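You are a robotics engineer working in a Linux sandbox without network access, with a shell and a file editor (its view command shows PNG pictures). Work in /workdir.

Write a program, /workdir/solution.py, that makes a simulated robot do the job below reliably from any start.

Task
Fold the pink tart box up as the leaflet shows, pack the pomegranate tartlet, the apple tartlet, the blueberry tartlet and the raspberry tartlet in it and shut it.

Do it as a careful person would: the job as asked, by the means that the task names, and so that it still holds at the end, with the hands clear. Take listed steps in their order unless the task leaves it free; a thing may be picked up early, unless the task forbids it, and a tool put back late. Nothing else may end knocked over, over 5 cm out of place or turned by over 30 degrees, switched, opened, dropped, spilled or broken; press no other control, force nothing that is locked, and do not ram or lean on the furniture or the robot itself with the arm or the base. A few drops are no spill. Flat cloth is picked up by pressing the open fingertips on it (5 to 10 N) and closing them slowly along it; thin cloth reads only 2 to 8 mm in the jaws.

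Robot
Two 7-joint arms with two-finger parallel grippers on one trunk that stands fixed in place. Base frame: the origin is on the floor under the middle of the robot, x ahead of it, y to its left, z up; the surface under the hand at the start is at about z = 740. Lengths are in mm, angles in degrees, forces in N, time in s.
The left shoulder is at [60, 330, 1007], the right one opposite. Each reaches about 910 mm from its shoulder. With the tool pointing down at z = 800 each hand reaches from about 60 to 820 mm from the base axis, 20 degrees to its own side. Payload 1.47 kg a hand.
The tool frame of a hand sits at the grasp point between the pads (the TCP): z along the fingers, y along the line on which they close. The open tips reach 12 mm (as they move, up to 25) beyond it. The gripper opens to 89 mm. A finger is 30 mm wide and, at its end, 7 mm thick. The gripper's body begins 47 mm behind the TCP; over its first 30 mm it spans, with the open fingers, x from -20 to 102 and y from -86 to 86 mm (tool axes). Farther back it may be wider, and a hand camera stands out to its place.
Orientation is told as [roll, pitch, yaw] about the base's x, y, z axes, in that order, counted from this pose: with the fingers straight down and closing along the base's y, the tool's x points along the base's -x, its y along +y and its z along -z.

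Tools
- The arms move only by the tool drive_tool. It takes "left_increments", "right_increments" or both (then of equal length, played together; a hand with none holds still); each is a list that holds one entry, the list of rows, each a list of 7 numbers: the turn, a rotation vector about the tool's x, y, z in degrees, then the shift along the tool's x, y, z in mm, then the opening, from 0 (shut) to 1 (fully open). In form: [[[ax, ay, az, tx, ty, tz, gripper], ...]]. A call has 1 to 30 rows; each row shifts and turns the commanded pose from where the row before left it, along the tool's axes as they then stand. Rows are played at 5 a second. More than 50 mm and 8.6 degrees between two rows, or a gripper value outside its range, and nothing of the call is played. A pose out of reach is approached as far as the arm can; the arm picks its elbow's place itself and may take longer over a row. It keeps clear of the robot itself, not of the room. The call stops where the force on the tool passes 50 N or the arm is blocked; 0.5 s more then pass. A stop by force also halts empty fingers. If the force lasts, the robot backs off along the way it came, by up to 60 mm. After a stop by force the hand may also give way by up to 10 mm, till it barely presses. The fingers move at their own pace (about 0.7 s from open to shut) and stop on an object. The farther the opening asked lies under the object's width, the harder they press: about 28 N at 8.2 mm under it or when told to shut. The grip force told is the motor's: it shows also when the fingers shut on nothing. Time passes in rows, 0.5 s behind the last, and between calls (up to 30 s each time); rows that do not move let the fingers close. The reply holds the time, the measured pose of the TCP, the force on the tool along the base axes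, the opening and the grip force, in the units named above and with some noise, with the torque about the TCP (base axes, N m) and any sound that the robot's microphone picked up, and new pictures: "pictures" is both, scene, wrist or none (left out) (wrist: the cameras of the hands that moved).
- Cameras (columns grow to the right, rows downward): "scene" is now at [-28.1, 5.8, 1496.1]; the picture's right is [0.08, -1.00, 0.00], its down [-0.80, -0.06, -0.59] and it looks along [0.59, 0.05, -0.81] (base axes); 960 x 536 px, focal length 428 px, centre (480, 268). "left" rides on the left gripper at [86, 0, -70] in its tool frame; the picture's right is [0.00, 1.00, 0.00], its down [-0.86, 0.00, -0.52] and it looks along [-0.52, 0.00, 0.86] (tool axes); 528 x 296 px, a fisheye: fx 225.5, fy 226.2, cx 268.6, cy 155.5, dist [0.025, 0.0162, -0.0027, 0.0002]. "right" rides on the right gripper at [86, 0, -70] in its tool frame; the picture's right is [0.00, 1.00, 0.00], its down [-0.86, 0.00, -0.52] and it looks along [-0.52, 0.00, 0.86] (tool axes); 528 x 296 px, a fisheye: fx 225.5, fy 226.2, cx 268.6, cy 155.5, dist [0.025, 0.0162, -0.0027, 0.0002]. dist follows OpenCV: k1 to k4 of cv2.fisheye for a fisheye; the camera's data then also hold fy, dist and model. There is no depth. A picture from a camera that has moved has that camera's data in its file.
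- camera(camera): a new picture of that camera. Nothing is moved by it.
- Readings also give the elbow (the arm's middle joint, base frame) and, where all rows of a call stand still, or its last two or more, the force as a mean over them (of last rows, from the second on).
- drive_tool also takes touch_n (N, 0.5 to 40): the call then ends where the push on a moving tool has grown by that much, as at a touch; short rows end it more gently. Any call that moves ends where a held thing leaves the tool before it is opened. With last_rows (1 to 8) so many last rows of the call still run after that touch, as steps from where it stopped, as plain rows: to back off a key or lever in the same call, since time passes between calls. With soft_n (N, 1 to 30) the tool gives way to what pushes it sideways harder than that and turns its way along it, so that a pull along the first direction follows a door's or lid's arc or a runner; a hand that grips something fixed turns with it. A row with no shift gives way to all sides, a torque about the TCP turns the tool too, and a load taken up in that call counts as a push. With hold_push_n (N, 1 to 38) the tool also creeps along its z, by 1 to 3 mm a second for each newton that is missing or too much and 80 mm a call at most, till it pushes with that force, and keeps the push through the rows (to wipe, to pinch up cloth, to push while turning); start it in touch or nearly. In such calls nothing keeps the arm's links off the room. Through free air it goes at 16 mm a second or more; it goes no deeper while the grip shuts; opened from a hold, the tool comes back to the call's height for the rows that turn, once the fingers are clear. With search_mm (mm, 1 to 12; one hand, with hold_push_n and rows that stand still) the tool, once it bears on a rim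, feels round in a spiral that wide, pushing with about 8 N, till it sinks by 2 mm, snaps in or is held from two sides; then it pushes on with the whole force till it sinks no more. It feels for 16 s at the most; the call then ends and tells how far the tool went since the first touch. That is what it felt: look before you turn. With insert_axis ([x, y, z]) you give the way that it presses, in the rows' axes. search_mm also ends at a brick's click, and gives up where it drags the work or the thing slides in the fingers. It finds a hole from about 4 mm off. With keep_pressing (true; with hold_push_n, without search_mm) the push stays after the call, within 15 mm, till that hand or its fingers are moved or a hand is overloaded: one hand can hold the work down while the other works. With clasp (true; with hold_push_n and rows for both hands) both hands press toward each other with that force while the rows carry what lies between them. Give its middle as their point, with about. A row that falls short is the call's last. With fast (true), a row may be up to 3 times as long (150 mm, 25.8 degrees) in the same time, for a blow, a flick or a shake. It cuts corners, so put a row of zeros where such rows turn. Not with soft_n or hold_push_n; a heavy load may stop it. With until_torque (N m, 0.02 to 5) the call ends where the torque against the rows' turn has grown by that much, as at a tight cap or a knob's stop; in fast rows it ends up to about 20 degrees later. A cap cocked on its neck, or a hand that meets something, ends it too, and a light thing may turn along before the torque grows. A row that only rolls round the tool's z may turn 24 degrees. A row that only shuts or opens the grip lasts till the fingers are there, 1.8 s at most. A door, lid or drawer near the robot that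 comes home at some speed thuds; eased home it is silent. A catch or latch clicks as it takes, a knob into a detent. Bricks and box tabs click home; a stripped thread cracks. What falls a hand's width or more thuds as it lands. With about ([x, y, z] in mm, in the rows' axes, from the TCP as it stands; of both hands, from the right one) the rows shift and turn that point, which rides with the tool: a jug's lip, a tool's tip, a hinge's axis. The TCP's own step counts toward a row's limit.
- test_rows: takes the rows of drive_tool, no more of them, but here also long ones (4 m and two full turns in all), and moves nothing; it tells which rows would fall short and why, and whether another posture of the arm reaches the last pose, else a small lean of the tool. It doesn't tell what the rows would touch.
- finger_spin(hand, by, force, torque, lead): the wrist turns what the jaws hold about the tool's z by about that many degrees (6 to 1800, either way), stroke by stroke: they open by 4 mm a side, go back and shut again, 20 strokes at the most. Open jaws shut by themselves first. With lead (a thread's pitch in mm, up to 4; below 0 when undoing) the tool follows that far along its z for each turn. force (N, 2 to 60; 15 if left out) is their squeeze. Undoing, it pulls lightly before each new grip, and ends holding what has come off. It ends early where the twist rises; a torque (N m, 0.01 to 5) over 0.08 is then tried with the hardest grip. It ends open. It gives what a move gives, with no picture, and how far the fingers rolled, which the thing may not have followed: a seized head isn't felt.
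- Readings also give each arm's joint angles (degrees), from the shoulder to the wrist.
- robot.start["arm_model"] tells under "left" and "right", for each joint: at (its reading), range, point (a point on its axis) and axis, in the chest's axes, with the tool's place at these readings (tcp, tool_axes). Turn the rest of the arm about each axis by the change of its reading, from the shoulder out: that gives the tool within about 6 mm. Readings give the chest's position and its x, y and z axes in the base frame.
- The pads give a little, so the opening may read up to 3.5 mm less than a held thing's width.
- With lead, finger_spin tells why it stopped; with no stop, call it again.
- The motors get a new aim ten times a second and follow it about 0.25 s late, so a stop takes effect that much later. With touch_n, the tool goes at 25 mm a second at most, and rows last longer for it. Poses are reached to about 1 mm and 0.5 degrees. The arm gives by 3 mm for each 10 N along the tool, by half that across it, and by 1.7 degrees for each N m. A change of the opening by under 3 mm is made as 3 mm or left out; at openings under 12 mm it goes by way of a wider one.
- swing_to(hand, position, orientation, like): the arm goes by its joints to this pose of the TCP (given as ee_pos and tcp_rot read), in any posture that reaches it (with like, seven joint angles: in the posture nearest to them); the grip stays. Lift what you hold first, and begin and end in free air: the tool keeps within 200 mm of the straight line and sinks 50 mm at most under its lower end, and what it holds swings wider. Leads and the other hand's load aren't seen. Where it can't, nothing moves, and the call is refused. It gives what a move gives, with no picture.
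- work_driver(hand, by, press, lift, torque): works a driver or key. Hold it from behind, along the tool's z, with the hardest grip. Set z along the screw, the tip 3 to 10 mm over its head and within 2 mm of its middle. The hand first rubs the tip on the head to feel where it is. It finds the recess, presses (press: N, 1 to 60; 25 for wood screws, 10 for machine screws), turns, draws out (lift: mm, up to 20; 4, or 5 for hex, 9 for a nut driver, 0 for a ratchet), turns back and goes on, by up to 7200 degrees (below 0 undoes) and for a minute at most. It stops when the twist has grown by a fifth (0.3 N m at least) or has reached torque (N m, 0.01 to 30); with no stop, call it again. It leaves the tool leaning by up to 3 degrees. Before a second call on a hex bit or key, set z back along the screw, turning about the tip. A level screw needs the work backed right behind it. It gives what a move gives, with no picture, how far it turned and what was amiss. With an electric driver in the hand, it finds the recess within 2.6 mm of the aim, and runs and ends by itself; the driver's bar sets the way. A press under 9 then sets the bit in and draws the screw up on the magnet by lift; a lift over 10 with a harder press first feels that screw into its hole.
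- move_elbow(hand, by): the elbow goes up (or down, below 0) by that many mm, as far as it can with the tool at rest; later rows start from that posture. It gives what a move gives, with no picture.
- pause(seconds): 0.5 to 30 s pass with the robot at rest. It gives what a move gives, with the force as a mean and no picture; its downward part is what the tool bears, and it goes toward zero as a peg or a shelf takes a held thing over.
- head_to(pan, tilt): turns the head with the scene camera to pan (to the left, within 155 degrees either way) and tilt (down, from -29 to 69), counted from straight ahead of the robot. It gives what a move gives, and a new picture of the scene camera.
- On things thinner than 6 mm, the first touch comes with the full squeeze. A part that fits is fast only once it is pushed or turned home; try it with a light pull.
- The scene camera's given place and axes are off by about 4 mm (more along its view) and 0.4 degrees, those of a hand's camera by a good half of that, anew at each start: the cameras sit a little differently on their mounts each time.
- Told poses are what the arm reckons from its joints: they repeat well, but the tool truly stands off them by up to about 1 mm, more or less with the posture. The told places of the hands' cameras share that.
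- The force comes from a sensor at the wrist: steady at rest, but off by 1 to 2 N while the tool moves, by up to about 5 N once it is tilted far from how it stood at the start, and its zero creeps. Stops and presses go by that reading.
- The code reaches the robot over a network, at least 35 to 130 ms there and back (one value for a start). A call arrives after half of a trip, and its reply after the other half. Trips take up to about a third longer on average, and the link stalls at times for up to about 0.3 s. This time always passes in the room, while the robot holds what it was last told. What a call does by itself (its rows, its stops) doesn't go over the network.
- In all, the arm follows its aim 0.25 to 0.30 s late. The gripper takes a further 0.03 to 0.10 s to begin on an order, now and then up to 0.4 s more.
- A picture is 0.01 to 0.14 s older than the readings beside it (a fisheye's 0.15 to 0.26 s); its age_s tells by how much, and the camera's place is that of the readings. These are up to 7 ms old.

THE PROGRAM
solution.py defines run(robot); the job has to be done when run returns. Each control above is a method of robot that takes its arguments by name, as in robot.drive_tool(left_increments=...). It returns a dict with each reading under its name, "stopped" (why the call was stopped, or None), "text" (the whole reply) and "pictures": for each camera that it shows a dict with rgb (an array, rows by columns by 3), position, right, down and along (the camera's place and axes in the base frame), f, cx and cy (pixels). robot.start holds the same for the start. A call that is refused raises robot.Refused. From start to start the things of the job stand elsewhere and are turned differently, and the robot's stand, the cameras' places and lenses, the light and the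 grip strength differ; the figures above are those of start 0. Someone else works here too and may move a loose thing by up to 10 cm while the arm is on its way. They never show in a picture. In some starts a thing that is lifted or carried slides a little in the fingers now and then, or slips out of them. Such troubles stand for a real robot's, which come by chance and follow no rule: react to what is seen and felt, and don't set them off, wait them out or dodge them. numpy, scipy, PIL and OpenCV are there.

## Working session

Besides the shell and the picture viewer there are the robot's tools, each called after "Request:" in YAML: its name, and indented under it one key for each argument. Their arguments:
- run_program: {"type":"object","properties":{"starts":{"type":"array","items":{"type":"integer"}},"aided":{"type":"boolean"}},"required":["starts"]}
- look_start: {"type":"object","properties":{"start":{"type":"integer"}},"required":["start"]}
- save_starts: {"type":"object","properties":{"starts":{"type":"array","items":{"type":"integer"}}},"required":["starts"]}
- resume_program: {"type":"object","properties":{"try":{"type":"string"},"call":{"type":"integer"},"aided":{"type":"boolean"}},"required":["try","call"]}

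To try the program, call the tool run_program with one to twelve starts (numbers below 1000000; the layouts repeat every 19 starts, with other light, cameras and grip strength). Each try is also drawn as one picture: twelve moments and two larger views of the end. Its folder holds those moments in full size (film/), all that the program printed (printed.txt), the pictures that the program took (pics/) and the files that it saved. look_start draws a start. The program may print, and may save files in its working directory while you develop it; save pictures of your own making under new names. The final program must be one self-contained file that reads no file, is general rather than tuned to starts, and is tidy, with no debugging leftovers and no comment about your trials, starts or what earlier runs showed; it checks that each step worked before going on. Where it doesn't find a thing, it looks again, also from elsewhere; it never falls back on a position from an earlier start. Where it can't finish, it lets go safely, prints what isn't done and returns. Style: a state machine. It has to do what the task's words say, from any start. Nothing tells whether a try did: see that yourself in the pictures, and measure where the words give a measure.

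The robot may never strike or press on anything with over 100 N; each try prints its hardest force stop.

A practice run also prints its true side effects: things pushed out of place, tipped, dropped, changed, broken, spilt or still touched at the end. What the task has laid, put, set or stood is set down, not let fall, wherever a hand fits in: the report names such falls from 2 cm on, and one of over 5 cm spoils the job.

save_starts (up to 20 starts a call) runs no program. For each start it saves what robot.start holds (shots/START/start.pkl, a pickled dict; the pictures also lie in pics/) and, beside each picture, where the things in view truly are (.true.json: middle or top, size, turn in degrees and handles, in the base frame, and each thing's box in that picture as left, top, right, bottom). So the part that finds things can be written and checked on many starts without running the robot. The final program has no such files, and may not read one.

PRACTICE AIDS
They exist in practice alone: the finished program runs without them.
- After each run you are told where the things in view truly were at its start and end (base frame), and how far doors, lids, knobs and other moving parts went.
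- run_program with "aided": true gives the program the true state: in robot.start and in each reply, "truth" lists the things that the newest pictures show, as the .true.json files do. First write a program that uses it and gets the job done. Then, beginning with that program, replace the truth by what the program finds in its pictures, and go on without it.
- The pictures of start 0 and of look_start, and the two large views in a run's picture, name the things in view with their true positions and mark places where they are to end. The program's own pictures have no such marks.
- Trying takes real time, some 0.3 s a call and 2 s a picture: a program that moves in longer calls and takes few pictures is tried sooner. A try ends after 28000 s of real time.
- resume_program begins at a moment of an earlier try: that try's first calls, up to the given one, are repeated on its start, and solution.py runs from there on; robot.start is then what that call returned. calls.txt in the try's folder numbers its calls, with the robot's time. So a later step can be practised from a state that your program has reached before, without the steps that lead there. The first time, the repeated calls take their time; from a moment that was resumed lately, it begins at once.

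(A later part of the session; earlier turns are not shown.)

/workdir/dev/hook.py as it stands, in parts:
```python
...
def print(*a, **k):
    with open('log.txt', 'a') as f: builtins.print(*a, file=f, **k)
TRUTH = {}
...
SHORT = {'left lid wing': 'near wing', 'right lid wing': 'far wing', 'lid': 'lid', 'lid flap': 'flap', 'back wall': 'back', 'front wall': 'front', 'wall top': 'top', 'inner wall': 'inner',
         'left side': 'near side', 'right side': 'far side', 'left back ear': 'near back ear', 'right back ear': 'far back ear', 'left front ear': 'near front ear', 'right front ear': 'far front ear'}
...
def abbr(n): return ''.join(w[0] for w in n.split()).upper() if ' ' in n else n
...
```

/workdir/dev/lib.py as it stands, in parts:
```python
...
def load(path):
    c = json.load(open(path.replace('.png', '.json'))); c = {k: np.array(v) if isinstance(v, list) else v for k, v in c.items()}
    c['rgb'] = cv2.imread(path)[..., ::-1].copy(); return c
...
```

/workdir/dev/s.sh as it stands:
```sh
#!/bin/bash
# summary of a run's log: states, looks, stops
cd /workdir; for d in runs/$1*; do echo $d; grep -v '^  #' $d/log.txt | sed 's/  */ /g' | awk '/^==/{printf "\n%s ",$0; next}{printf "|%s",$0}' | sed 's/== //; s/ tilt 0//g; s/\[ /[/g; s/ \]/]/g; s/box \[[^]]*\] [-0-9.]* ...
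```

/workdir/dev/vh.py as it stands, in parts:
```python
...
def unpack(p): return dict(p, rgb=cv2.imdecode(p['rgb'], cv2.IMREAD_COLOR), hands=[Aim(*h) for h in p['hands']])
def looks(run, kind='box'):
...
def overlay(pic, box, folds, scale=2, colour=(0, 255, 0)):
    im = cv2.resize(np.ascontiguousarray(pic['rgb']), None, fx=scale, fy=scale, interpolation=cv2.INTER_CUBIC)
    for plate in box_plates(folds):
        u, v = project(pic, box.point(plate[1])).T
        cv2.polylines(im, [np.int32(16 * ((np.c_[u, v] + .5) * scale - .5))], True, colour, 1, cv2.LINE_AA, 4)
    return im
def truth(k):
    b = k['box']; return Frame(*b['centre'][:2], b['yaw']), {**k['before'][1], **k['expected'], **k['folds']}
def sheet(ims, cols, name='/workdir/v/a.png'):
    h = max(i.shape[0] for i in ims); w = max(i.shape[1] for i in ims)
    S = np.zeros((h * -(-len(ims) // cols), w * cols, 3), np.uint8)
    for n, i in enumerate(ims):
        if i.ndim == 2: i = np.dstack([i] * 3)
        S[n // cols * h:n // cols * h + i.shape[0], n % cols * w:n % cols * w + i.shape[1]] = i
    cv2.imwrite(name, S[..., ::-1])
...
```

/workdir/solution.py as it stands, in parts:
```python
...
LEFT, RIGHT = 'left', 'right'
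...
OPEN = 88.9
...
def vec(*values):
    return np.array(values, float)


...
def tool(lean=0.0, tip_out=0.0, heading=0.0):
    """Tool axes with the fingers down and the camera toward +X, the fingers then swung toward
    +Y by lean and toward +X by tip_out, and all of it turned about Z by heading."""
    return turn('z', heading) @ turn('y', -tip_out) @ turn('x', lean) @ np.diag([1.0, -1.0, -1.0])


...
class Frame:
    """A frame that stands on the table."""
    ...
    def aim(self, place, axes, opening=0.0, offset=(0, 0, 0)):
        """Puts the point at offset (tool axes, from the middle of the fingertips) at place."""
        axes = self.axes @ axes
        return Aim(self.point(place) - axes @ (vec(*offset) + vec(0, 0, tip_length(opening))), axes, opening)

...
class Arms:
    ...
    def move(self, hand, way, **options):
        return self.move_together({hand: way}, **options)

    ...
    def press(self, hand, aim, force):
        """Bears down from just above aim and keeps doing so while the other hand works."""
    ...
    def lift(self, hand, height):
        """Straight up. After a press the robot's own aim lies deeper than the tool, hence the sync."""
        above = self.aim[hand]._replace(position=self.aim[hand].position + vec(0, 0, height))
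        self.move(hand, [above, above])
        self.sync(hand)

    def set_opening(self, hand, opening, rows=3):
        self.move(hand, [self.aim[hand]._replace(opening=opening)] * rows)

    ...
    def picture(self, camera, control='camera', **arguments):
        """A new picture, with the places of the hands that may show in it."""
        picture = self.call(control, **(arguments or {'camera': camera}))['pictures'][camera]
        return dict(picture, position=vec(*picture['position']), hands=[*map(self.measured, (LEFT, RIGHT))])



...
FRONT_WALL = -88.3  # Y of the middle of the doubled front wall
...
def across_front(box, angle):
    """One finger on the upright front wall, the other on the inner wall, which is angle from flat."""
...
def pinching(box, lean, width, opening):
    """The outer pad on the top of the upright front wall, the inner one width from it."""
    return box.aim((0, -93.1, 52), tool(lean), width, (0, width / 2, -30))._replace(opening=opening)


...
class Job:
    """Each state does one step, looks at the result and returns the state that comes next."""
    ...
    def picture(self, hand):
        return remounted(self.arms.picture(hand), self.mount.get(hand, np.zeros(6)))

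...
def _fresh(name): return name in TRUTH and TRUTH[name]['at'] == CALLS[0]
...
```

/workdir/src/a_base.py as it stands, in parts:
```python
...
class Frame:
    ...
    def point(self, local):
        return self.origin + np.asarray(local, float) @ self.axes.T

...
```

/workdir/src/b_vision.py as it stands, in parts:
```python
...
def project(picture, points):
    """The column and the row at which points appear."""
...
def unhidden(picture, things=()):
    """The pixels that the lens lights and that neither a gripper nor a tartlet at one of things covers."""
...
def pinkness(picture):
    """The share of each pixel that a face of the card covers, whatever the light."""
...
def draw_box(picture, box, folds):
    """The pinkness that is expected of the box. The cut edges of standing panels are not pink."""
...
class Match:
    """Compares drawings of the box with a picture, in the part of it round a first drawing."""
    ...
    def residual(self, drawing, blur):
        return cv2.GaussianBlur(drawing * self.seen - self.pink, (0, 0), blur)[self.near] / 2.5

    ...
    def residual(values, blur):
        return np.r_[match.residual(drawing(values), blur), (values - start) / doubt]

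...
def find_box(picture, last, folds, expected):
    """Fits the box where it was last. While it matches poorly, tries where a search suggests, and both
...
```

```bash
cd /workdir; for s in 114 115 119 124 127 129; do echo "--- $s"; grep -v '^  #' runs/030_start$s/log.txt | grep -vE '^==|^   (box|tartlets|corner|mount)' | cut -c1-250;  grep '^  #' runs/030_start$s/log.txt | grep 'j\[' | grep -v 'swing\|as was asked\|click' | cut -c1-260; dev/s.sh 030_start$s 200 | grep -E 'check_lid|shut_lid'; done
```

```text
--- 114
shut_lid: stopped in row 3 (left hand): the force on the tool passed its limit at 50 N (the readings are from after the stop); the commanded pose is now the measured one
   MEASURE FAILED the box does not look as expected 0.15685743
check_lid: the box does not look as expected
   MEASURE FAILED the box does not look as expected 0.15482438
check_lid: the box does not look as expected
   MEASURE FAILED the box does not look as expected 0.15883659
check_lid: the box does not look as expected
   MEASURE FAILED the box does not look as expected 0.15782511
check_lid: the box does not look as expected
   MEASURE FAILED the box does not look as expected 0.16036585
check_lid: the box does not look as expected
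   MEASURE FAILED the box does not look as expected 0.15762314
check_lid: the box does not look as expected
   MEASURE FAILED the box does not look as expected 0.16415516
check_lid: the box does not look as expected
   MEASURE FAILED the box does not look as expected 0.16135606
check_lid: the box does not look as expected
Not done: stopped at "check lid"; packed: pomegranate, apple, blueberry, raspberry.
END {'NW': 91.1, 'FW': 91.1, 'lid': 92.3, 'flap': 87.4, 'back': 87.5, 'front': 89.4, 'top': 86.3, 'inner': 92.9, 'NS': 89.4, 'FS': 89.8, 'NBE': 89.4, 'FBE': 89.4, 'NFE': 89.6, 'FFE': 89.6}
  #259 t540 drive R [259.8 160.9  14.4] F[-0.  -0.4  0. ] o48.3/3.6 j[17, 52, 12, 74, -13, 45, 7] stopped in row 4 (right hand): the held thing left the tool; the commanded pose is now the measured one
  #288 t591 drive L [ -0.1 247.7  63.9] F[-1.5  2.7  0.8] o0.0/0.5 j[116, -62, -108, 146, -13, 11, 9] stopped in row 3 (left hand): the force on the tool passed its limit at 50 N (the readings are from after the stop); the commanded pose is now the measured on
shut_lid t581 #283 | m1 err [-0.5 -0.7] 0.5 back=34 lid=4|shut_lid: stopped in row 3 (left hand): the force on the tool passed its limit at 50 N (the readings are from after the stop); the commanded p
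shut_lid t603 #297 | m1 err [-0.4 -0.5] 0.4 back=33 lid=6
check_lid t645 #312 | m1 err [-0.7 -0.4] -0.1 back=89 lid=102/92 flap=88/87| MEASURE FAILED the box does not look as expected 0.15685743|check_lid: the box does not look as expected
check_lid t659 #320 | m2 err [-0. -0.9] 0.1 back=89 lid=104/92 flap=88/87| MEASURE FAILED the box does not look as expected 0.15482438|check_lid: the box does not look as expected
check_lid t674 #328 | m1 err [0.1 -0.8] 0.1 back=89 lid=89/92 flap=88/87| MEASURE FAILED the box does not look as expected 0.15883659|check_lid: the box does not look as expected
check_lid t688 #336 | m1 err [-0.2 -0.7] -0.0 back=90 lid=89/92 flap=91/87| MEASURE FAILED the box does not look as expected 0.15782511|check_lid: the box does not look as expected
check_lid t702 #344 | m2 err [0. -0.4] 0.1 back=89 lid=89/92 flap=90/87| MEASURE FAILED the box does not look as expected 0.16036585|check_lid: the box does not look as expected
check_lid t716 #352 | m1 err [0.1 -0.3] 0.1 back=90 lid=88/92 flap=79/87| MEASURE FAILED the box does not look as expected 0.15762314|check_lid: the box does not look as expected
check_lid t730 #360 | m1 err [-0.1 -0.5] 0.0 back=89 lid=89/92 flap=76/87| MEASURE FAILED the box does not look as expected 0.16415516|check_lid: the box does not look as expected
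check_lid t744 #368 | m2 err [-0.4 -0.4] 0.1 back=90 lid=101/92 flap=88/87| MEASURE FAILED the box does not look as expected 0.16135606|check_lid: the box does not look as expected
--- 115
   MEASURE FAILED the box does not look as expected 0.120924816
check_lid: the box does not look as expected
The box is folded, packed and shut.
END {'NW': 91.0, 'FW': 91.0, 'lid': 91.8, 'flap': 88.0, 'back': 88.1, 'front': 89.5, 'top': 85.9, 'inner': 93.2, 'NS': 89.2, 'FS': 90.5, 'NBE': 89.5, 'FBE': 89.5, 'NFE': 89.6, 'FFE': 89.6}
shut_lid t587 #281 | m1 err [1.4 1.4] 0.1 back=35 lid=4
check_lid t629 #296 | m2 err [1.4 1.7] -0.4 back=89 lid=88/92 flap=79/88| MEASURE FAILED the box does not look as expected 0.120924816|check_lid: the box does not look as expected
check_lid t642 #304 | m2 err [1.7 1.5] -0.4 back=89 lid=89/92 flap=85/88| m11 err [-0.6 -0.] -0.3 lid=95/92
--- 119
fold_wings: left hand out of reach, approached as far as the arm can: row 3 (row 3: the arm would meet the robot's body; short by 11.0 mm and 0.0 degrees)
   MEASURE FAILED the box does not look as expected 0.14791295
check_lid: the box does not look as expected
   MEASURE FAILED the box does not look as expected 0.13280286
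check_lid: the box does not look as expected
   MEASURE FAILED the box does not look as expected 0.1486743
check_lid: the box does not look as expected
   MEASURE FAILED the box does not look as expected 0.14017904
check_lid: the box does not look as expected
   MEASURE FAILED the box does not look as expected 0.14376898
check_lid: the box does not look as expected
   MEASURE FAILED the box does not look as expected 0.13608263
check_lid: the box does not look as expected
   MEASURE FAILED the box does not look as expected 0.13548063
check_lid: the box does not look as expected
   MEASURE FAILED the box does not look as expected 0.13977003
check_lid: the box does not look as expected
Not done: stopped at "check lid"; packed: pomegranate, apple, blueberry, raspberry.
END {'NW': 92.2, 'FW': 91.7, 'lid': 91.7, 'flap': 87.9, 'back': 87.5, 'front': 89.4, 'top': 87.0, 'inner': 92.2, 'NS': 90.7, 'FS': 90.0, 'NBE': 89.5, 'FBE': 89.5, 'NFE': 89.6, 'FFE': 89.6}
  #200 t439 drive L [-104.   263.9   33.4] F[ 0.3 -0.1  0.3] o0.0/22.7 j[-109, 94, 91, 168, -73, 82, 36] left hand out of reach, approached as far as the arm can: row 3 (row 3: the arm would meet the robot's body; short by 11.0 mm and 0.0 degrees)
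shut_lid t594 #288 | m1 err [-1.5 -0.2] 0.8 back=27 lid=11
check_lid t637 #303 | m2 err [-0.2 1.] 0.7 back=92 lid=87/92 flap=77/88| MEASURE FAILED the box does not look as expected 0.14791295|check_lid: the box does not look as expected
check_lid t650 #311 | m2 err [-0.3 -0.] 0.4 back=91 lid=89/92 flap=89/88| MEASURE FAILED the box does not look as expected 0.13280286|check_lid: the box does not look as expected
check_lid t663 #319 | m2 err [0. -0.7] 0.6 back=89 lid=90/92 flap=87/88| MEASURE FAILED the box does not look as expected 0.1486743|check_lid: the box does not look as expected
check_lid t677 #327 | m2 err [-0.2 -0.3] 0.6 back=90 lid=90/92 flap=85/88| MEASURE FAILED the box does not look as expected 0.14017904|check_lid: the box does not look as expected
check_lid t691 #335 | m2 err [-0.4 -0.2] 0.3 back=90 lid=91/92 flap=86/88| MEASURE FAILED the box does not look as expected 0.14376898|check_lid: the box does not look as expected
check_lid t705 #343 | m2 err [-0.1 -0.5] 0.5 back=90 lid=90/92 flap=85/88| MEASURE FAILED the box does not look as expected 0.13608263|check_lid: the box does not look as expected
check_lid t718 #351 | m2 err [-0.2 -0.1] 0.5 back=91 lid=89/92 flap=90/88| MEASURE FAILED the box does not look as expected 0.13548063|check_lid: the box does not look as expected
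check_lid t732 #359 | m1 err [-0.3 -0.1] 0.6 back=90 lid=90/92 flap=87/88| MEASURE FAILED the box does not look as expected 0.13977003|check_lid: the box does not look as expected
--- 124
pack: stopped in row 5 (right hand): the held thing left the tool; the commanded pose is now the measured one
The box is folded, packed and shut.
END {'NW': 90.1, 'FW': 91.6, 'lid': 90.6, 'flap': 89.0, 'back': 88.3, 'front': 89.4, 'top': 85.8, 'inner': 93.4, 'NS': 89.2, 'FS': 89.1, 'NBE': 89.5, 'FBE': 89.5, 'NFE': 89.6, 'FFE': 89.6}
  #116 t258 drive R [  0.1 -71.2  35.7] F[ 1.8 -2.  -0.3] o40.4/3.2 j[14, 12, 0, 133, 6, 34, 8] stopped in row 12 (right hand): the held thing left the tool; the commanded pose is now the measured one
  #276 t568 drive R [265.6  31.6  54.8] F[ 0.6  0.7 -0.2] o46.4/0.1 j[15, 56, 10, 63, -12, 49, 6] stopped in row 5 (right hand): the held thing left the tool; the commanded pose is now the measured one
shut_lid t610 #300 | m1 err [0.3 1.] -0.0 back=34 lid=5
check_lid t651 #315 | m2 err [1. 1.3] 0.2 back=90 lid=88/91 flap=88/89| m11 err [-0.2 0.3] 0.7 lid=94/91
--- 127
shut_lid: stopped in row 4 (left hand): the force on the tool passed its limit at 54 N (the readings are from after the stop); the commanded pose is now the measured one
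The box is folded, packed and shut.
END {'NW': 91.9, 'FW': 92.4, 'lid': 92.0, 'flap': 87.7, 'back': 87.5, 'front': 89.5, 'top': 80.4, 'inner': 98.6, 'NS': 90.2, 'FS': 89.8, 'NBE': 89.5, 'FBE': 89.4, 'NFE': 89.6, 'FFE': 89.6}
  #119 t276 drive R [  0.4 -72.6  35.9] F[ 1.7 -3.4 -0.4] o40.0/3.4 j[-7, 3, 16, 146, 4, 31, 5] stopped in row 12 (right hand): the held thing left the tool; the commanded pose is now the measured one
  #241 t517 drive L [244.7 227.4  13.1] F[0.7 0.5 0.1] o49.6/1.1 j[0, 49, 28, 86, -31, 42, 19] stopped in row 4 (left hand): the held thing left the tool; the commanded pose is now the measured one
  #242 t518 drive L [245.9 227.5  15.6] F[0.5 0.7 0.8] o48.3/4.1 j[0, 49, 28, 85, -31, 43, 19] stopped in row 1 (left hand): the held thing left the tool; the commanded pose is now the measured one
  #260 t551 drive R [243.3 137.4  14.7] F[-0.5 -0.1  0.5] o48.3/6.2 j[11, 54, 25, 74, -27, 47, 16] stopped in row 4 (right hand): the held thing left the tool; the commanded pose is now the measured one
  #305 t628 drive L [  8.4 229.4  59.7] F[0.1 3.9 3.7] o0.0/1.2 j[-6, 16, 16, 138, 80, 52, -58] stopped in row 4 (left hand): the force on the tool passed its limit at 54 N (the readings are from after the stop); the commanded pose is now the measured one
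shut_lid t617 #300 | m1 err [-1.1 0.7] -0.2 top=90/80 inner=90/99 back=33 lid=5|shut_lid: stopped in row 4 (left hand): the force on the tool passed its limit at 54 N (the readings are from after the 
shut_lid t640 #314 | m2 err [-1.9 0.1] 0.5 top=90/80 inner=90/99 back=14 lid=17
check_lid t682 #329 | m2 err [-1.4 0.7] 0.3 top=90/80 inner=90/99 back=89 lid=102/92 flap=88/88| m6 err [-3. 0.1] 0.0 top=90/80 inner=90/99 lid=96/92
--- 129
   MEASURE FAILED the box does not look as expected 0.15499622
check_lid: the box does not look as expected
   MEASURE FAILED the box does not look as expected 0.15949684
check_lid: the box does not look as expected
   MEASURE FAILED the box does not look as expected 0.15094437
check_lid: the box does not look as expected
   MEASURE FAILED the box does not look as expected 0.15166195
check_lid: the box does not look as expected
   MEASURE FAILED the box does not look as expected 0.15140815
check_lid: the box does not look as expected
   MEASURE FAILED the box does not look as expected 0.14885348
check_lid: the box does not look as expected
   MEASURE FAILED the box does not look as expected 0.15396664
check_lid: the box does not look as expected
   MEASURE FAILED the box does not look as expected 0.16081949
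check_lid: the box does not look as expected
Not done: stopped at "check lid"; packed: pomegranate, apple, blueberry, raspberry.
END {'NW': 91.6, 'FW': 90.1, 'lid': 92.2, 'flap': 87.4, 'back': 87.5, 'front': 89.5, 'top': 86.0, 'inner': 93.2, 'NS': 90.6, 'FS': 89.9, 'NBE': 89.5, 'FBE': 89.5, 'NFE': 89.6, 'FFE': 89.6}
  #241 t502 drive L [215.  239.3  16.3] F[-0.5 -0.6  0.9] o49.6/8.0 j[-51, 69, 78, 114, -82, 64, 46] stopped in row 4 (left hand): the held thing left the tool; the commanded pose is now the measured one
shut_lid t575 #282 | m1 err [1.3 -0.1] 0.0 back=34 lid=5
check_lid t616 #297 | m3 err [1.9 0.3] -0.3 back=89 lid=88/92 flap=76/87| MEASURE FAILED the box does not look as expected 0.15499622|check_lid: the box does not look as expected
check_lid t629 #305 | m2 err [1.7 0.] -0.4 back=89 lid=91/92 flap=87/87| MEASURE FAILED the box does not look as expected 0.15949684|check_lid: the box does not look as expected
check_lid t642 #313 | m2 err [1.5 0.3] -0.5 back=89 lid=90/92 flap=87/87| MEASURE FAILED the box does not look as expected 0.15094437|check_lid: the box does not look as expected
check_lid t654 #321 | m2 err [1.8 0.1] -0.5 back=89 lid=93/92 flap=84/87| MEASURE FAILED the box does not look as expected 0.15166195|check_lid: the box does not look as expected
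check_lid t668 #329 | m2 err [2. -0.] -0.5 back=88 lid=90/92 flap=87/87| MEASURE FAILED the box does not look as expected 0.15140815|check_lid: the box does not look as expected
check_lid t681 #337 | m2 err [1.5 -0.1] -0.5 back=88 lid=92/92 flap=84/87| MEASURE FAILED the box does not look as expected 0.14885348|check_lid: the box does not look as expected
check_lid t695 #345 | m2 err [1.7 0.3] -0.5 back=89 lid=90/92 flap=86/87| MEASURE FAILED the box does not look as expected 0.15396664|check_lid: the box does not look as expected
check_lid t708 #353 | m2 err [1.6 0.8] -0.5 back=89 lid=91/92 flap=86/87| MEASURE FAILED the box does not look as expected 0.16081949|check_lid: the box does not look as expected
```

```bash
cd /workdir
cat > dev/probe_lib.py <<'E'

# ---- probes for resumed tries
def tell(job, label, cam=RIGHT):
    job.arms.picture(cam)
    f = {v: TRUTH['pink tart box ' + k]['now'] for k, v in SHORT.items() if _fresh('pink tart box ' + k)}
    print('   TRUTH', label, ' '.join(f'{abbr(k)}={v:.1f}' for k, v in f.items() if k in WATCH), TRUTH['pink tart box']['centre'][:2] if _fresh('pink tart box') else '')
WATCH = ('front', 'top', 'inner', 'near front ear', 'far front ear', 'near side', 'far side')
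def job118(robot):
    job = Job(robot); job.arms.job = job
    job.box = Frame(444.8, -136.5, 0.6); job.corner = vec(305.3, -249.3); job.board = vec(691, 140, 748)
    job.mount = {RIGHT: vec(2.42, 3.72, -5.59, -0.13, -0.04, 0.05), LEFT: vec(3.71, 0.69, -1.72, 0.01, 0.07, 0.14)}
    job.folds.update({'front': 50, 'top': 52, 'inner': 15, 'near side': 92, 'far side': 92, 'near front ear': 87, 'far front ear': 87, 'near back ear': 87, 'far back ear': 87})
    job.tartlets = {'pomegranate': vec(692.7, 3.1, 748), 'raspberry': vec(689.7, 278.2, 748), 'blueberry': vec(689.7, 187, 748), 'apple': vec(692.7, 94.3, 748)}
    job.holder = LEFT
    for h in (LEFT, RIGHT): job.arms.aim[h] = job.arms.aim[h]._replace(opening=0.0)
    return job
def v_squeeze(job):
    arms, box = job.arms, job.box
    outer_finger = lambda y, z: box.aim((0, y, z), tool(42), OPEN, (0, OPEN / 2, 0))
    way = [outer_finger(y, z) for y, z in ((-190, 115), (-180, 75), (-150, 30), (-130, 20), (-130, 20))]
    way += [outer_finger(-91.6 - 40 * c, 40 * s) for c, s in map(cos_sin, (45, 60, 75, 85, 93, 93))]
    arms.move(RIGHT, way)
    arms.move(RIGHT, [across_front(box, angle) for angle in np.repeat((150, 165, 180, 195, 210, 225, 235), 2)])
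E
cat > dev/p1.py <<'E'
def run(robot):
    job = job118(robot); arms, box = job.arms, job.box
    v_squeeze(job); tell(job, 'v')
    for stage in ((-12, 34, 33), (-12, 28, 25), (-12, 22, 18), (-11, 17, 12), (-6, 13, 2), (0, 9.7, 2)):
        arms.move(RIGHT, [pinching(box, *stage)] * 2); tell(job, stage)
    for force in (15, 25, 35, 38):
        arms.move(RIGHT, [arms.aim[RIGHT]] * 8, hold_push_n=force); tell(job, force)
    arms.set_opening(RIGHT, 40); tell(job, 'open')
    arms.lift(RIGHT, 75); tell(job, 'up')
    arms.move(RIGHT, [box.aim((0, FRONT_WALL, 75), tool())] * 4)
    arms.press(RIGHT, box.aim((0, FRONT_WALL, 55), tool()), 24); tell(job, 'pressed')
    arms.lift(RIGHT, 50); tell(job, 'up')
E
dev/mk.sh src/*.py dev/hook.py dev/probe_lib.py dev/p1.py; cat dev/mk.sh; python -c "import ast;ast.parse(open('solution.py').read())"; cat dev/mock.py | head -80
```

```text
#!/bin/bash
# concatenates the given files into solution.py
cd /workdir; cat "$@" > solution.py; python3 -m py_compile solution.py
"""Kinematic stand-in for the robot: catches Python errors and checks reach. usage: mock.py layout"""
import sys, os, pickle, json, runpy, numpy as np
sys.path.insert(0, '/workdir/dev'); import lib
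from scipy.spatial.transform import Rotation as Rot
class Robot:
    class Refused(Exception): pass
    def __init__(s, layout):
        s.start = pickle.load(open(f'/workdir/shots/{layout}/start.pkl', 'rb')); T = {}
        for c in ('scene', 'left', 'right'):
            for t in json.load(open(f'/workdir/shots/{layout}/pics/000_{c}.true.json'))['things']: T[t['name']] = t
        s.start['truth'] = list(T.values()); s.t = 0.; s.n = 0
        s.K = {h: lib.Kin(s.start, h) for h in ('left', 'right')}
        s.q = {h: np.array(s.start[h + '_joint angles']) for h in s.K}; s.o = {h: 88.9 for h in s.K}
        s.P = {h: (np.array(s.start[h + '_ee_pos']), lib.rpy(*s.start[h + '_tcp_rot'])) for h in s.K}; s.tag = ''; s.ext = {}; s.ik = True
    def reply(s):
        r = {k: v for k, v in s.start.items() if k not in ('pictures', 'truth', 'arm_model')}; r.update(clock=s.t, text='heard: click', pictures={}, stopped=None); s.n += 1
        for h in s.K: r.update({h + '_ee_pos': s.P[h][0].tolist(), h + '_tcp_rot': lib.to_rpy(s.P[h][1]).tolist(), h + '_opening': s.o[h], h + '_joint angles': s.q[h].tolist(), h + '_finger_force': 3.})
        return r
    def solve(s, h, seed=None):
        if not s.ik: return
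        s.q[h], e = s.K[h].ik(*s.P[h], s.q[h] if seed is None else seed, n=20 if seed is None else 80)
        q = s.q[h]; w = s.K[h].fk(q)[2][5]; d = np.linalg.norm(w - s.K[h].pt[1])
        x = s.ext.setdefault((s.tag, h), [0, 0, 0, 0]); x[:] = max(x[0], e), max(x[1], d), max(x[2], q[3]), max(x[3], abs(q[6]))
    def drive_tool(s, left_increments=None, right_increments=None, pictures=None, **kw):
        n = set()
        for h, rows in (('left', left_increments), ('right', right_increments)):
            if rows is None: continue
            json.dumps(rows); json.dumps(kw); n.add(len(rows[0])); assert 1 <= len(rows[0]) <= 30
            for k, r in enumerate(rows[0]):
                assert np.linalg.norm(r[:3]) <= 8.6 and np.linalg.norm(r[3:6]) <= 50 and 0 <= r[6] <= 1, r
                p, R = s.P[h]; s.P[h] = p + R @ np.array(r[3:6]), R @ Rot.from_rotvec(np.radians(r[:3])).as_matrix(); s.o[h] = r[6] * 88.9
                if np.abs(r[:6]).max() > 1e-6 and (k % 2 or k == len(rows[0]) - 1): s.solve(h)
        assert len(n) == 1; s.t += .2 * n.pop() + .6
        return s.reply()
    def swing_to(s, hand, position, orientation, like):
        json.dumps([position, orientation, like]); s.P[hand] = np.array(position), lib.rpy(*orientation); s.solve(hand, like); s.t += 4; return s.reply()
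    def pause(s, seconds): assert .5 <= seconds <= 30; s.t += seconds; return s.reply()
    def head_to(s, pan, tilt): json.dumps([pan, tilt]); return dict(s.reply(), pictures={'scene': s.start['pictures']['scene']})
    def camera(s, camera):
        c = dict(s.start['pictures'][camera])
        if camera != 'scene':
            p, R = s.P[camera]; A = R @ lib.CAM_AXES; c.update(position=p + R @ lib.CAM_POS, right=A[:, 0], down=A[:, 1], along=A[:, 2])
        return dict(pictures={camera: c}, text='', stopped=None, truth=s.start['truth'])
if __name__ == '__main__':
    d = '/tmp/mock/' + sys.argv[1]; os.makedirs(d, exist_ok=True); os.chdir(d); open('log.txt', 'w')
    r = Robot(int(sys.argv[1])); runpy.run_path('/tmp/mock/solution.py')['run'](r); print(sys.argv[1], 'ok', round(r.t), r.n, {k[0] + k[1][0].upper(): np.round(v, 2).tolist() for k, v in r.ext.items() if v[0] > .01 or v[1] > 725 or v[2] > 174 or v[3] > 150}, open('log.txt').read().splitlines()[-2])
```

Request:
resume_program:
  try: "030_start118"
  call: 114
  aided: true

```text
start 118: the program crashed; ended at 269 s after 3 calls; force stops 0; side effects: tart box is still touched; tart box front is still touched; tart box inner is still touched; picture: runs/031_start118/film.png
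truly, at the start (base frame, mm): pink tart box middle [450.0, 39.0, 741.0], turned 2.0 degrees; pomegranate tartlet middle [692.0, 3.0, 761.0], turned 91.0 degrees; pink tart box inside top [450.0, 41.0, 743.0], turned 2.0 degrees; apple tartlet middle [691.0, 95.0, 761.0], turned 131.0 degrees; blueberry tartlet middle [689.0, 187.0, 761.0], turned 171.0 degrees; raspberry tartlet middle [688.0, 279.0, 761.0], turned -149.0 degrees; pink tart box inner wall middle [457.0, -135.0, 741.0], turned to 0.0 degrees (shut 90.0, open 0.0); pink tart box wall top middle [456.0, -107.0, 741.0], turned to -0.0 degrees (shut 90.0, open 0.0); pink tart box front wall middle [455.0, -78.0, 741.0], turned to -0.0 degrees (shut 90.0, open 0.0); pink tart box left front ear middle [343.0, -83.0, 741.0], turned to -0.0 degrees (shut 90.0, open 0.0); pink tart box right front ear middle [567.0, -74.0, 741.0], turned to -0.0 degrees (shut 90.0, open 0.0); pink tart box lid middle [442.0, 268.0, 741.0], turned to 0.0 degrees (shut 90.0, open 0.0); pink tart box back wall middle [446.0, 156.0, 741.0], turned to -0.0 degrees (shut 90.0, open 0.0); pink tart box left lid wing middle [340.0, 268.0, 741.0], turned to 0.0 degrees (shut 90.0, open 0.0); pink tart box left back ear middle [334.0, 151.0, 741.0], turned to 0.0 degrees (shut 90.0, open 0.0); pink tart box left side middle [338.0, 35.0, 741.0], turned to 0.0 degrees (shut 90.0, open 0.0)
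truly, at the end (base frame, mm): pink tart box middle [444.0, -136.0, 741.0], turned 1.0 degrees; pomegranate tartlet middle [692.0, 3.0, 761.0], turned 91.0 degrees; pink tart box inside top [444.0, -134.0, 743.0], turned 1.0 degrees; apple tartlet middle [691.0, 95.0, 761.0], turned 131.0 degrees; blueberry tartlet middle [689.0, 187.0, 761.0], turned 171.0 degrees; raspberry tartlet middle [688.0, 279.0, 761.0], turned -149.0 degrees; pink tart box wall top middle [446.0, -223.0, 792.0], turned to 98.1 degrees (shut 90.0, open 0.0); pink tart box inner wall middle [445.0, -203.0, 773.0], turned to 37.5 degrees (shut 90.0, open 0.0); pink tart box front wall middle [446.0, -227.0, 767.0], turned to 90.5 degrees (shut 90.0, open 0.0); pink tart box back wall middle [443.0, -18.0, 741.0], turned to 0.0 degrees (shut 90.0, open 0.0); pink tart box right front ear middle [503.0, -223.0, 767.0], turned to 90.0 degrees (shut 90.0, open 0.0); pink tart box left back ear middle [385.0, -46.0, 767.0], turned to 86.5 degrees (shut 90.0, open 0.0); pink tart box left front ear middle [388.0, -225.0, 767.0], turned to 90.0 degrees (shut 90.0, open 0.0); pink tart box right back ear middle [501.0, -45.0, 767.0], turned to 87.2 degrees (shut 90.0, open 0.0); pink tart box left side middle [358.0, -137.0, 767.0], turned to 90.0 degrees (shut 90.0, open 0.0); pink tart box right side middle [531.0, -134.0, 767.0], turned to 90.0 degrees (shut 90.0, open 0.0)
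truly, parts that move: pink tart box inner wall turns from 90 (shut) to 0 (open) degrees: 0 at the start, 0 to 37.5 on the way, 37.5 at the end; pink tart box wall top turns from 90 (shut) to 0 (open) degrees: -0 at the start, -0 to 98.2 on the way, 98.1 at the end; pink tart box front wall turns from 90 (shut) to 0 (open) degrees: -0 at the start, -0 to 90.5 on the way, 90.5 at the end; pink tart box left front ear turns from 90 (shut) to 0 (open) degrees: -0 at the start, -67.6 to 127.1 on the way, 90 at the end; pink tart box right front ear turns from 90 (shut) to 0 (open) degrees: -0 at the start, -56.5 to 158.2 on the way, 90 at the end; pink tart box lid turns from 90 (shut) to 0 (open) degrees: 0 at the start, 0 to 0 on the way, -0 at the end; pink tart box back wall turns from 90 (shut) to 0 (open) degrees: -0 at the start, -0 to -0 on the way, 0 at the end; pink tart box left lid wing turns from 90 (shut) to 0 (open) degrees: 0 at the start, 0 to 0 on the way, 0 at the end
Traceback (most recent call last):
  File "solution.py", line 1285, in run
    v_squeeze(job); tell(job, 'v')
                    ~~~~^^^^^^^^^^
  File "solution.py", line 1264, in tell
    f = {v: TRUTH['pink tart box ' + k]['now'] for k, v in SHORT.items() if _fresh('pink tart box ' + k)}
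                                                                            ^^^^^^
NameError: name '_fresh' is not defined
```

```bash
cd /workdir; sed -i 's/^WATCH = /def _fresh(name): return name in TRUTH and TRUTH[name]["at"] == CALLS[0]\nWATCH = /' dev/probe_lib.py; dev/mk.sh src/*.py dev/hook.py dev/probe_lib.py dev/p1.py
```

```text
(no output)
```

Request:
resume_program:
  try: "030_start118"
  call: 114
  aided: true

```text
start 118: the program ran to its end; ended at 296 s after 33 calls; force stops 0; side effects: tart box is still touched; picture: runs/032_start118/film.png
truly, at the start (base frame, mm): pink tart box middle [450.0, 39.0, 741.0], turned 2.0 degrees; pomegranate tartlet middle [692.0, 3.0, 761.0], turned 91.0 degrees; pink tart box inside top [450.0, 41.0, 743.0], turned 2.0 degrees; apple tartlet middle [691.0, 95.0, 761.0], turned 131.0 degrees; blueberry tartlet middle [689.0, 187.0, 761.0], turned 171.0 degrees; raspberry tartlet middle [688.0, 279.0, 761.0], turned -149.0 degrees; pink tart box inner wall middle [457.0, -135.0, 741.0], turned to 0.0 degrees (shut 90.0, open 0.0); pink tart box wall top middle [456.0, -107.0, 741.0], turned to -0.0 degrees (shut 90.0, open 0.0); pink tart box front wall middle [455.0, -78.0, 741.0], turned to -0.0 degrees (shut 90.0, open 0.0); pink tart box left front ear middle [343.0, -83.0, 741.0], turned to -0.0 degrees (shut 90.0, open 0.0); pink tart box right front ear middle [567.0, -74.0, 741.0], turned to -0.0 degrees (shut 90.0, open 0.0); pink tart box lid middle [442.0, 268.0, 741.0], turned to 0.0 degrees (shut 90.0, open 0.0); pink tart box back wall middle [446.0, 156.0, 741.0], turned to -0.0 degrees (shut 90.0, open 0.0); pink tart box left lid wing middle [340.0, 268.0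, 741.0], turned to 0.0 degrees (shut 90.0, open 0.0); pink tart box left back ear middle [334.0, 151.0, 741.0], turned to 0.0 degrees (shut 90.0, open 0.0); pink tart box left side middle [338.0, 35.0, 741.0], turned to 0.0 degrees (shut 90.0, open 0.0)
truly, at the end (base frame, mm): pink tart box middle [445.0, -136.0, 741.0], turned 1.0 degrees; pink tart box inside top [445.0, -134.0, 743.0], turned 1.0 degrees; pink tart box back wall middle [443.0, -19.0, 741.0], turned to 0.0 degrees (shut 90.0, open 0.0); pink tart box wall top middle [446.0, -224.0, 793.0], turned to 89.3 degrees (shut 90.0, open 0.0); pink tart box left back ear middle [385.0, -47.0, 767.0], turned to 86.5 degrees (shut 90.0, open 0.0); pink tart box right back ear middle [501.0, -45.0, 767.0], turned to 87.2 degrees (shut 90.0, open 0.0); pink tart box inner wall middle [446.0, -221.0, 767.0], turned to 89.9 degrees (shut 90.0, open 0.0); pink tart box front wall middle [446.0, -228.0, 767.0], turned to 89.4 degrees (shut 90.0, open 0.0); pink tart box left front ear middle [389.0, -225.0, 767.0], turned to 89.6 degrees (shut 90.0, open 0.0); pink tart box left side middle [358.0, -137.0, 767.0], turned to 90.0 degrees (shut 90.0, open 0.0); pink tart box right side middle [531.0, -135.0, 767.0], turned to 90.0 degrees (shut 90.0, open 0.0); pink tart box right front ear middle [503.0, -223.0, 767.0], turned to 89.6 degrees (shut 90.0, open 0.0); pink tart box lid middle [441.0, 93.0, 741.0], turned to -0.0 degrees (shut 90.0, open 0.0); pink tart box left lid wing middle [339.0, 95.0, 742.0], turned to 0.0 degrees (shut 90.0, open 0.0); pink tart box right lid wing middle [543.0, 98.0, 742.0], turned to 0.0 degrees (shut 90.0, open 0.0); pink tart box lid flap middle [440.0, 201.0, 742.0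], turned to 0.0 degrees (shut 90.0, open 0.0)
truly, parts that move: pink tart box inner wall turns from 90 (shut) to 0 (open) degrees: 0 at the start, 0 to 112.4 on the way, 89.9 at the end; pink tart box wall top turns from 90 (shut) to 0 (open) degrees: -0 at the start, -0 to 98.1 on the way, 89.3 at the end; pink tart box front wall turns from 90 (shut) to 0 (open) degrees: -0 at the start, -0 to 90.5 on the way, 89.4 at the end; pink tart box left front ear turns from 90 (shut) to 0 (open) degrees: -0 at the start, -0 to 90.7 on the way, 89.6 at the end; pink tart box right front ear turns from 90 (shut) to 0 (open) degrees: -0 at the start, -0 to 90.8 on the way, 89.6 at the end; pink tart box lid turns from 90 (shut) to 0 (open) degrees: 0 at the start, 0 to 0 on the way, -0 at the end; pink tart box back wall turns from 90 (shut) to 0 (open) degrees: -0 at the start, -0 to -0 on the way, 0 at the end; pink tart box left lid wing turns from 90 (shut) to 0 (open) degrees: 0 at the start, 0 to 0 on the way, 0 at the end
```

```bash
cd /workdir; cut -c1-150 runs/032*/log.txt
```

```text
  #1 t265 drive R [ -0.7 -57.4  70. ] F[ 0.5 -3.5 -0.2] o88.8/0.5
  #2 t268 drive R [  0.7 -76.2  27.4] F[-2.6 -5.3  8.8] o31.3/4.1
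   TRUTH v front=90.5 top=98.1 inner=38.2 NS=90.0 FS=90.0 NFE=90.0 FFE=90.0 [444.0, -136.0]
  #4 t270 drive R [  0.3 -81.3  21.6] F[-0.5 -0.2  6.2] o32.3/2.2
   TRUTH (-12, 34, 33) front=90.5 top=98.0 inner=53.5 NS=90.0 FS=90.0 NFE=90.0 FFE=90.0 [444.0, -136.0]
  #6 t271 drive R [  0.4 -83.4  21.9] F[-0.1  0.   4.5] o28.3/9.4
   TRUTH (-12, 28, 25) front=90.5 top=97.0 inner=60.2 NS=90.0 FS=90.0 NFE=90.0 FFE=90.0 [444.0, -136.0]
  #8 t272 drive R [  0.5 -84.6  22. ] F[-1.4  2.7  4.9] o24.8/17.0
   TRUTH (-12, 22, 18) front=90.5 top=84.2 inner=78.3 NS=90.0 FS=90.0 NFE=90.1 FFE=90.1 [444.0, -136.0]
  #10 t273 drive R [  0.4 -88.3  22.9] F[-0.7  1.   5. ] o17.2/13.5
   TRUTH (-11, 17, 12) front=90.5 top=69.0 inner=105.3 NS=90.0 FS=90.0 NFE=90.7 FFE=90.8 [444.0, -136.0]
  #12 t275 drive R [  0.4 -88.5  23.2] F[-1.5 -1.3  4.8] o11.1/23.3
   TRUTH (-6, 13, 2) front=90.5 top=67.5 inner=112.4 NS=90.0 FS=90.0 NFE=90.0 FFE=90.0 [444.0, -136.0]
  #14 t276 drive R [  0.5 -87.7  23.1] F[ 2.7 -0.6  1.2] o9.2/18.4
   TRUTH (0, 9.7, 2) front=90.1 top=67.8 inner=112.1 NS=90.0 FS=90.0 NFE=89.7 FFE=89.7 [444.0, -136.0]
  #16 t278 drive R [  0.5 -87.6  23. ] F[-4.7 -1.5 14.3] o9.2/18.8
   TRUTH 15 front=90.1 top=69.4 inner=110.7 NS=90.0 FS=90.0 NFE=89.7 FFE=89.7 [444.0, -136.0]
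  #18 t281 drive R [  0.6 -87.5  21.6] F[-9.  -2.5 24.8] o9.7/19.0 j[-14, 8, 29, 143, -9, 30, 21] heard: click, click
   TRUTH 25 front=90.3 top=80.1 inner=100.4 NS=90.0 FS=90.0 NFE=89.8 FFE=89.8 [445.0, -136.0]
  #20 t283 drive R [  3.5 -87.6  11.7] F[-5.7 -2.8 28.1] o9.2/19.1
   TRUTH 35 front=90.0 top=80.9 inner=99.6 NS=90.0 FS=90.0 NFE=89.6 FFE=89.6 [445.0, -136.0]
  #22 t285 drive R [  5.  -87.7   3. ] F[-7.2 -4.2 37.9] o9.2/18.6
   TRUTH 38 front=90.0 top=81.4 inner=99.0 NS=90.0 FS=90.0 NFE=89.6 FFE=89.6 [445.0, -136.0]
  #24 t288 drive R [  4.7 -87.6   4.2] F[-0.5  0.   0.3] o39.7/0.0
   TRUTH open front=89.5 top=81.2 inner=97.9 NS=90.0 FS=90.0 NFE=89.6 FFE=89.6 [445.0, -136.0]
  #26 t290 drive R [  0.4 -88.2  61.9] F[-0.3 -0.1 -0.1] o39.7/0.1
   TRUTH up front=89.5 top=81.2 inner=97.9 NS=90.0 FS=90.0 NFE=89.6 FFE=89.6 [445.0, -136.0]
  #28 t292 drive R [  0.5 -88.3  74.5] F[ 0.   0.1 -0.4] o0.0/22.3
  #29 t292 drive R [ -0.  -88.1  56.9] F[ 0.4 -0.2 -0.2] o0.0/22.8
  #30 t295 drive R [ -0.2 -87.8  53.4] F[-4.2 -0.5 26.4] o0.0/21.9
   TRUTH pressed front=89.5 top=89.3 inner=89.9 NS=90.0 FS=90.0 NFE=89.6 FFE=89.6 [445.0, -136.0]
  #32 t296 drive R [ -4.5 -89.9  90.5] F[ 0.2 -0.2  0.2] o0.0/22.9
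   TRUTH up front=89.4 top=89.3 inner=89.9 NS=90.0 FS=90.0 NFE=89.6 FFE=89.6 [445.0, -136.0]
```

```bash
cd /workdir; grep -n click runs/030_start127/log.txt | cut -c1-200; cat > /tmp/t.py <<'E'
exec(open('/workdir/dev/vh.py').read())
ims=[]
for run in ('030_start114','030_start129'):
    K=[k for k in looks(run) if set(k['expected'])=={'lid'}]
    k=K[0]; p=unpack(k['picture']); b,f=truth(k)
    ims+= [overlay(p,b,f,scale=1.5), np.uint8(255*cv2.resize(np.dstack([pinkness(p),draw_box(p,b,f),unhidden(p,k['things'])*0.5]),None,fx=1.5,fy=1.5))]
sheet(ims,2)
E
python /tmp/t.py
```

```text
254:  #219 t476 drive R [  0.5 -87.8  19.6] F[-0.2 -0.2  0.3] o9.6/17.8 j[-22, 8, 34, 144, -10, 30, 19] heard: click, click
```

View /workdir/v/a.png

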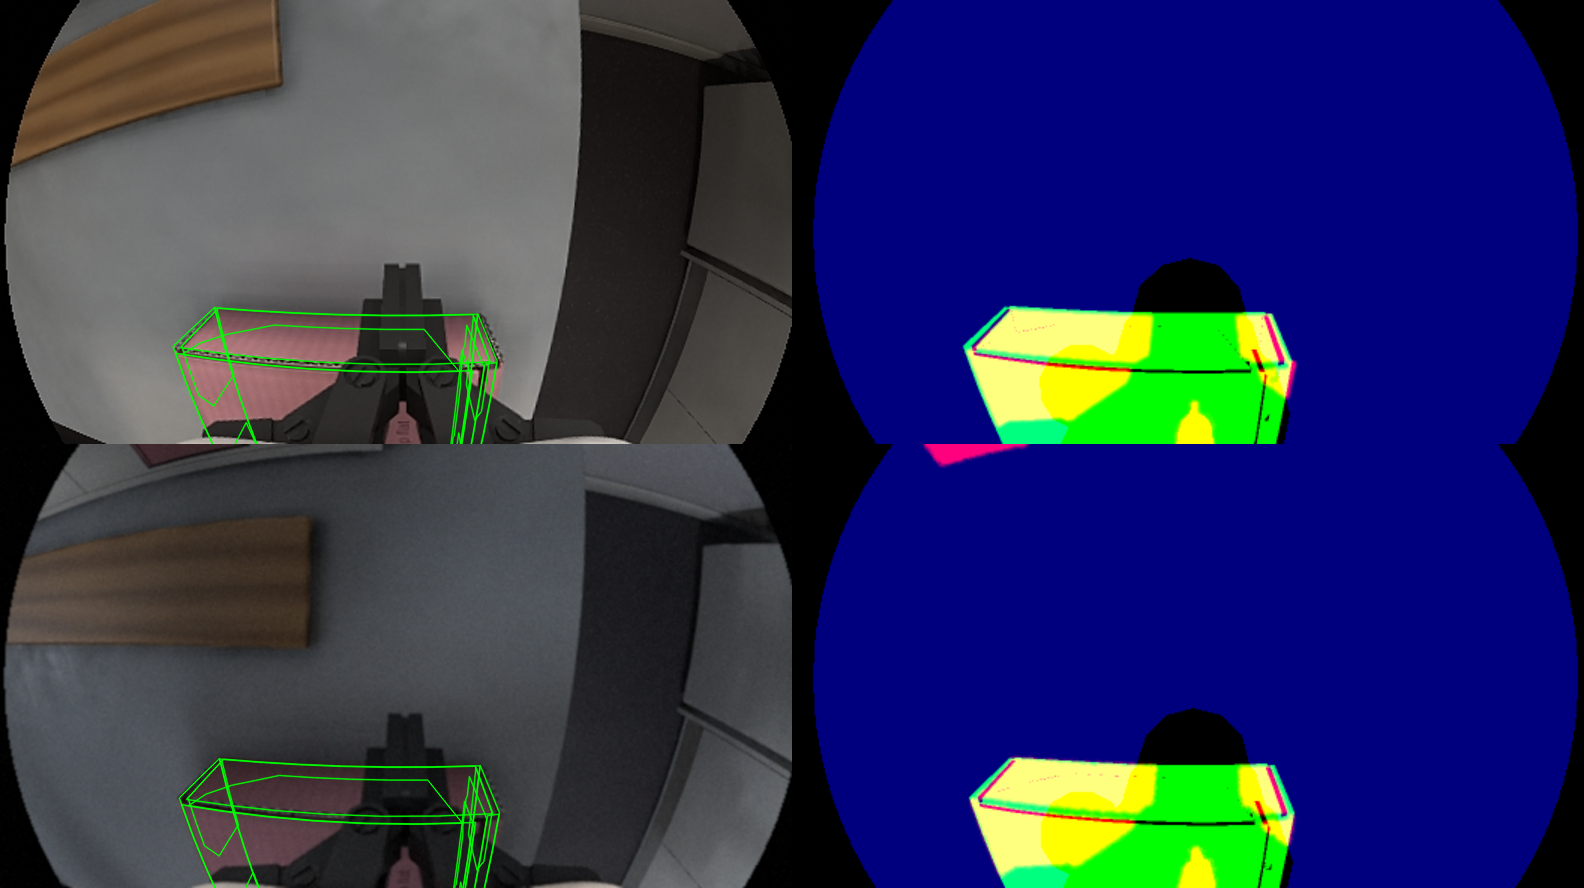

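```bash
cd /workdir; cat > /tmp/t.py <<'E'
exec(open('/workdir/dev/vh.py').read())
import json
ims=[]
for s in (114,115,119,124,127,129,121):
    run=f'030_start{s}'
    j=json.load(open(sorted(glob.glob(f'runs/{run}/pics/00[1-9]_scene.json'))[0]))
    f=sorted(glob.glob(f'runs/{run}/film/*'))[-1]
    p=dict(j, rgb=cv2.imread(f)[...,::-1], position=vec(*j['position']), hands=[])
    k=looks(run)[-1]; b,tf=truth(k)
    before={**tf,'back':34,'lid':5,'flap':62}
    fit=find_box(p,b,before,{'back':88,'lid':92,'flap':88})
    m=Match(p,fit.box,fit.folds)
    prof=[np.square(m.residual(draw_box(p,fit.box,{**fit.folds,'lid':180-g-fit.folds['back']}),0.8)).sum() for g in (-2,0,2,4,6,8,12)]
    print(s,p['rgb'].shape,fit.box.origin-b.origin,round(fit.box.yaw-b.yaw,1),[round(fit.folds[n]) for n in ('back','lid','flap')],round(float(fit.mismatch),3),np.array(prof))
    u,v=project(p,b.point((0,30,30))).astype(int); ims.append(overlay(p,fit.box,fit.folds,3)[3*(v-65):3*(v+65),3*(u-85):3*(u+85)])
sheet(ims[:3],3)
E
python /tmp/t.py
```

```text
114 (400, 640, 3) [ 4.  -1.6  0. ] 0.7 [101, 84, 88] 0.985 [1126.8 1128.8 1133.9 1155.3 1173.8 1192.6 1226.5]
115 (400, 640, 3) [ 6.4 -3.   0. ] -0.3 [87, 111, 88] 0.987 [1377.3 1370.7 1377.3 1391.5 1406.3 1407.4 1437.6]
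119 (400, 640, 3) [ 7.3 -2.   0. ] -0.6 [99, 100, 88] 0.989 [1475.3 1479.9 1488.8 1500.7 1514.  1517.7 1558.5]
124 (400, 640, 3) [-0.6  4.7  0. ] 2.1 [96, 102, 58] 0.983 [713.2 721.  730.4 743.6 762.7 770.8 784.5]
127 (400, 640, 3) [ 4.6 -1.6  0. ] -1.5 [115, 81, 88] 0.989 [1338.3 1332.2 1351.3 1359.3 1377.2 1385.9 1425.9]
129 (400, 640, 3) [ 4.7 -1.4  0. ] -0.2 [97, 89, 88] 0.988 [840.5 845.8 849.9 859.3 862.  862.3 886.5]
121 (400, 640, 3) [4.3 4.1 0. ] 0.2 [85, 114, 62] 0.984 [848.3 848.6 858.7 864.7 869.6 887.5 908.9]
```

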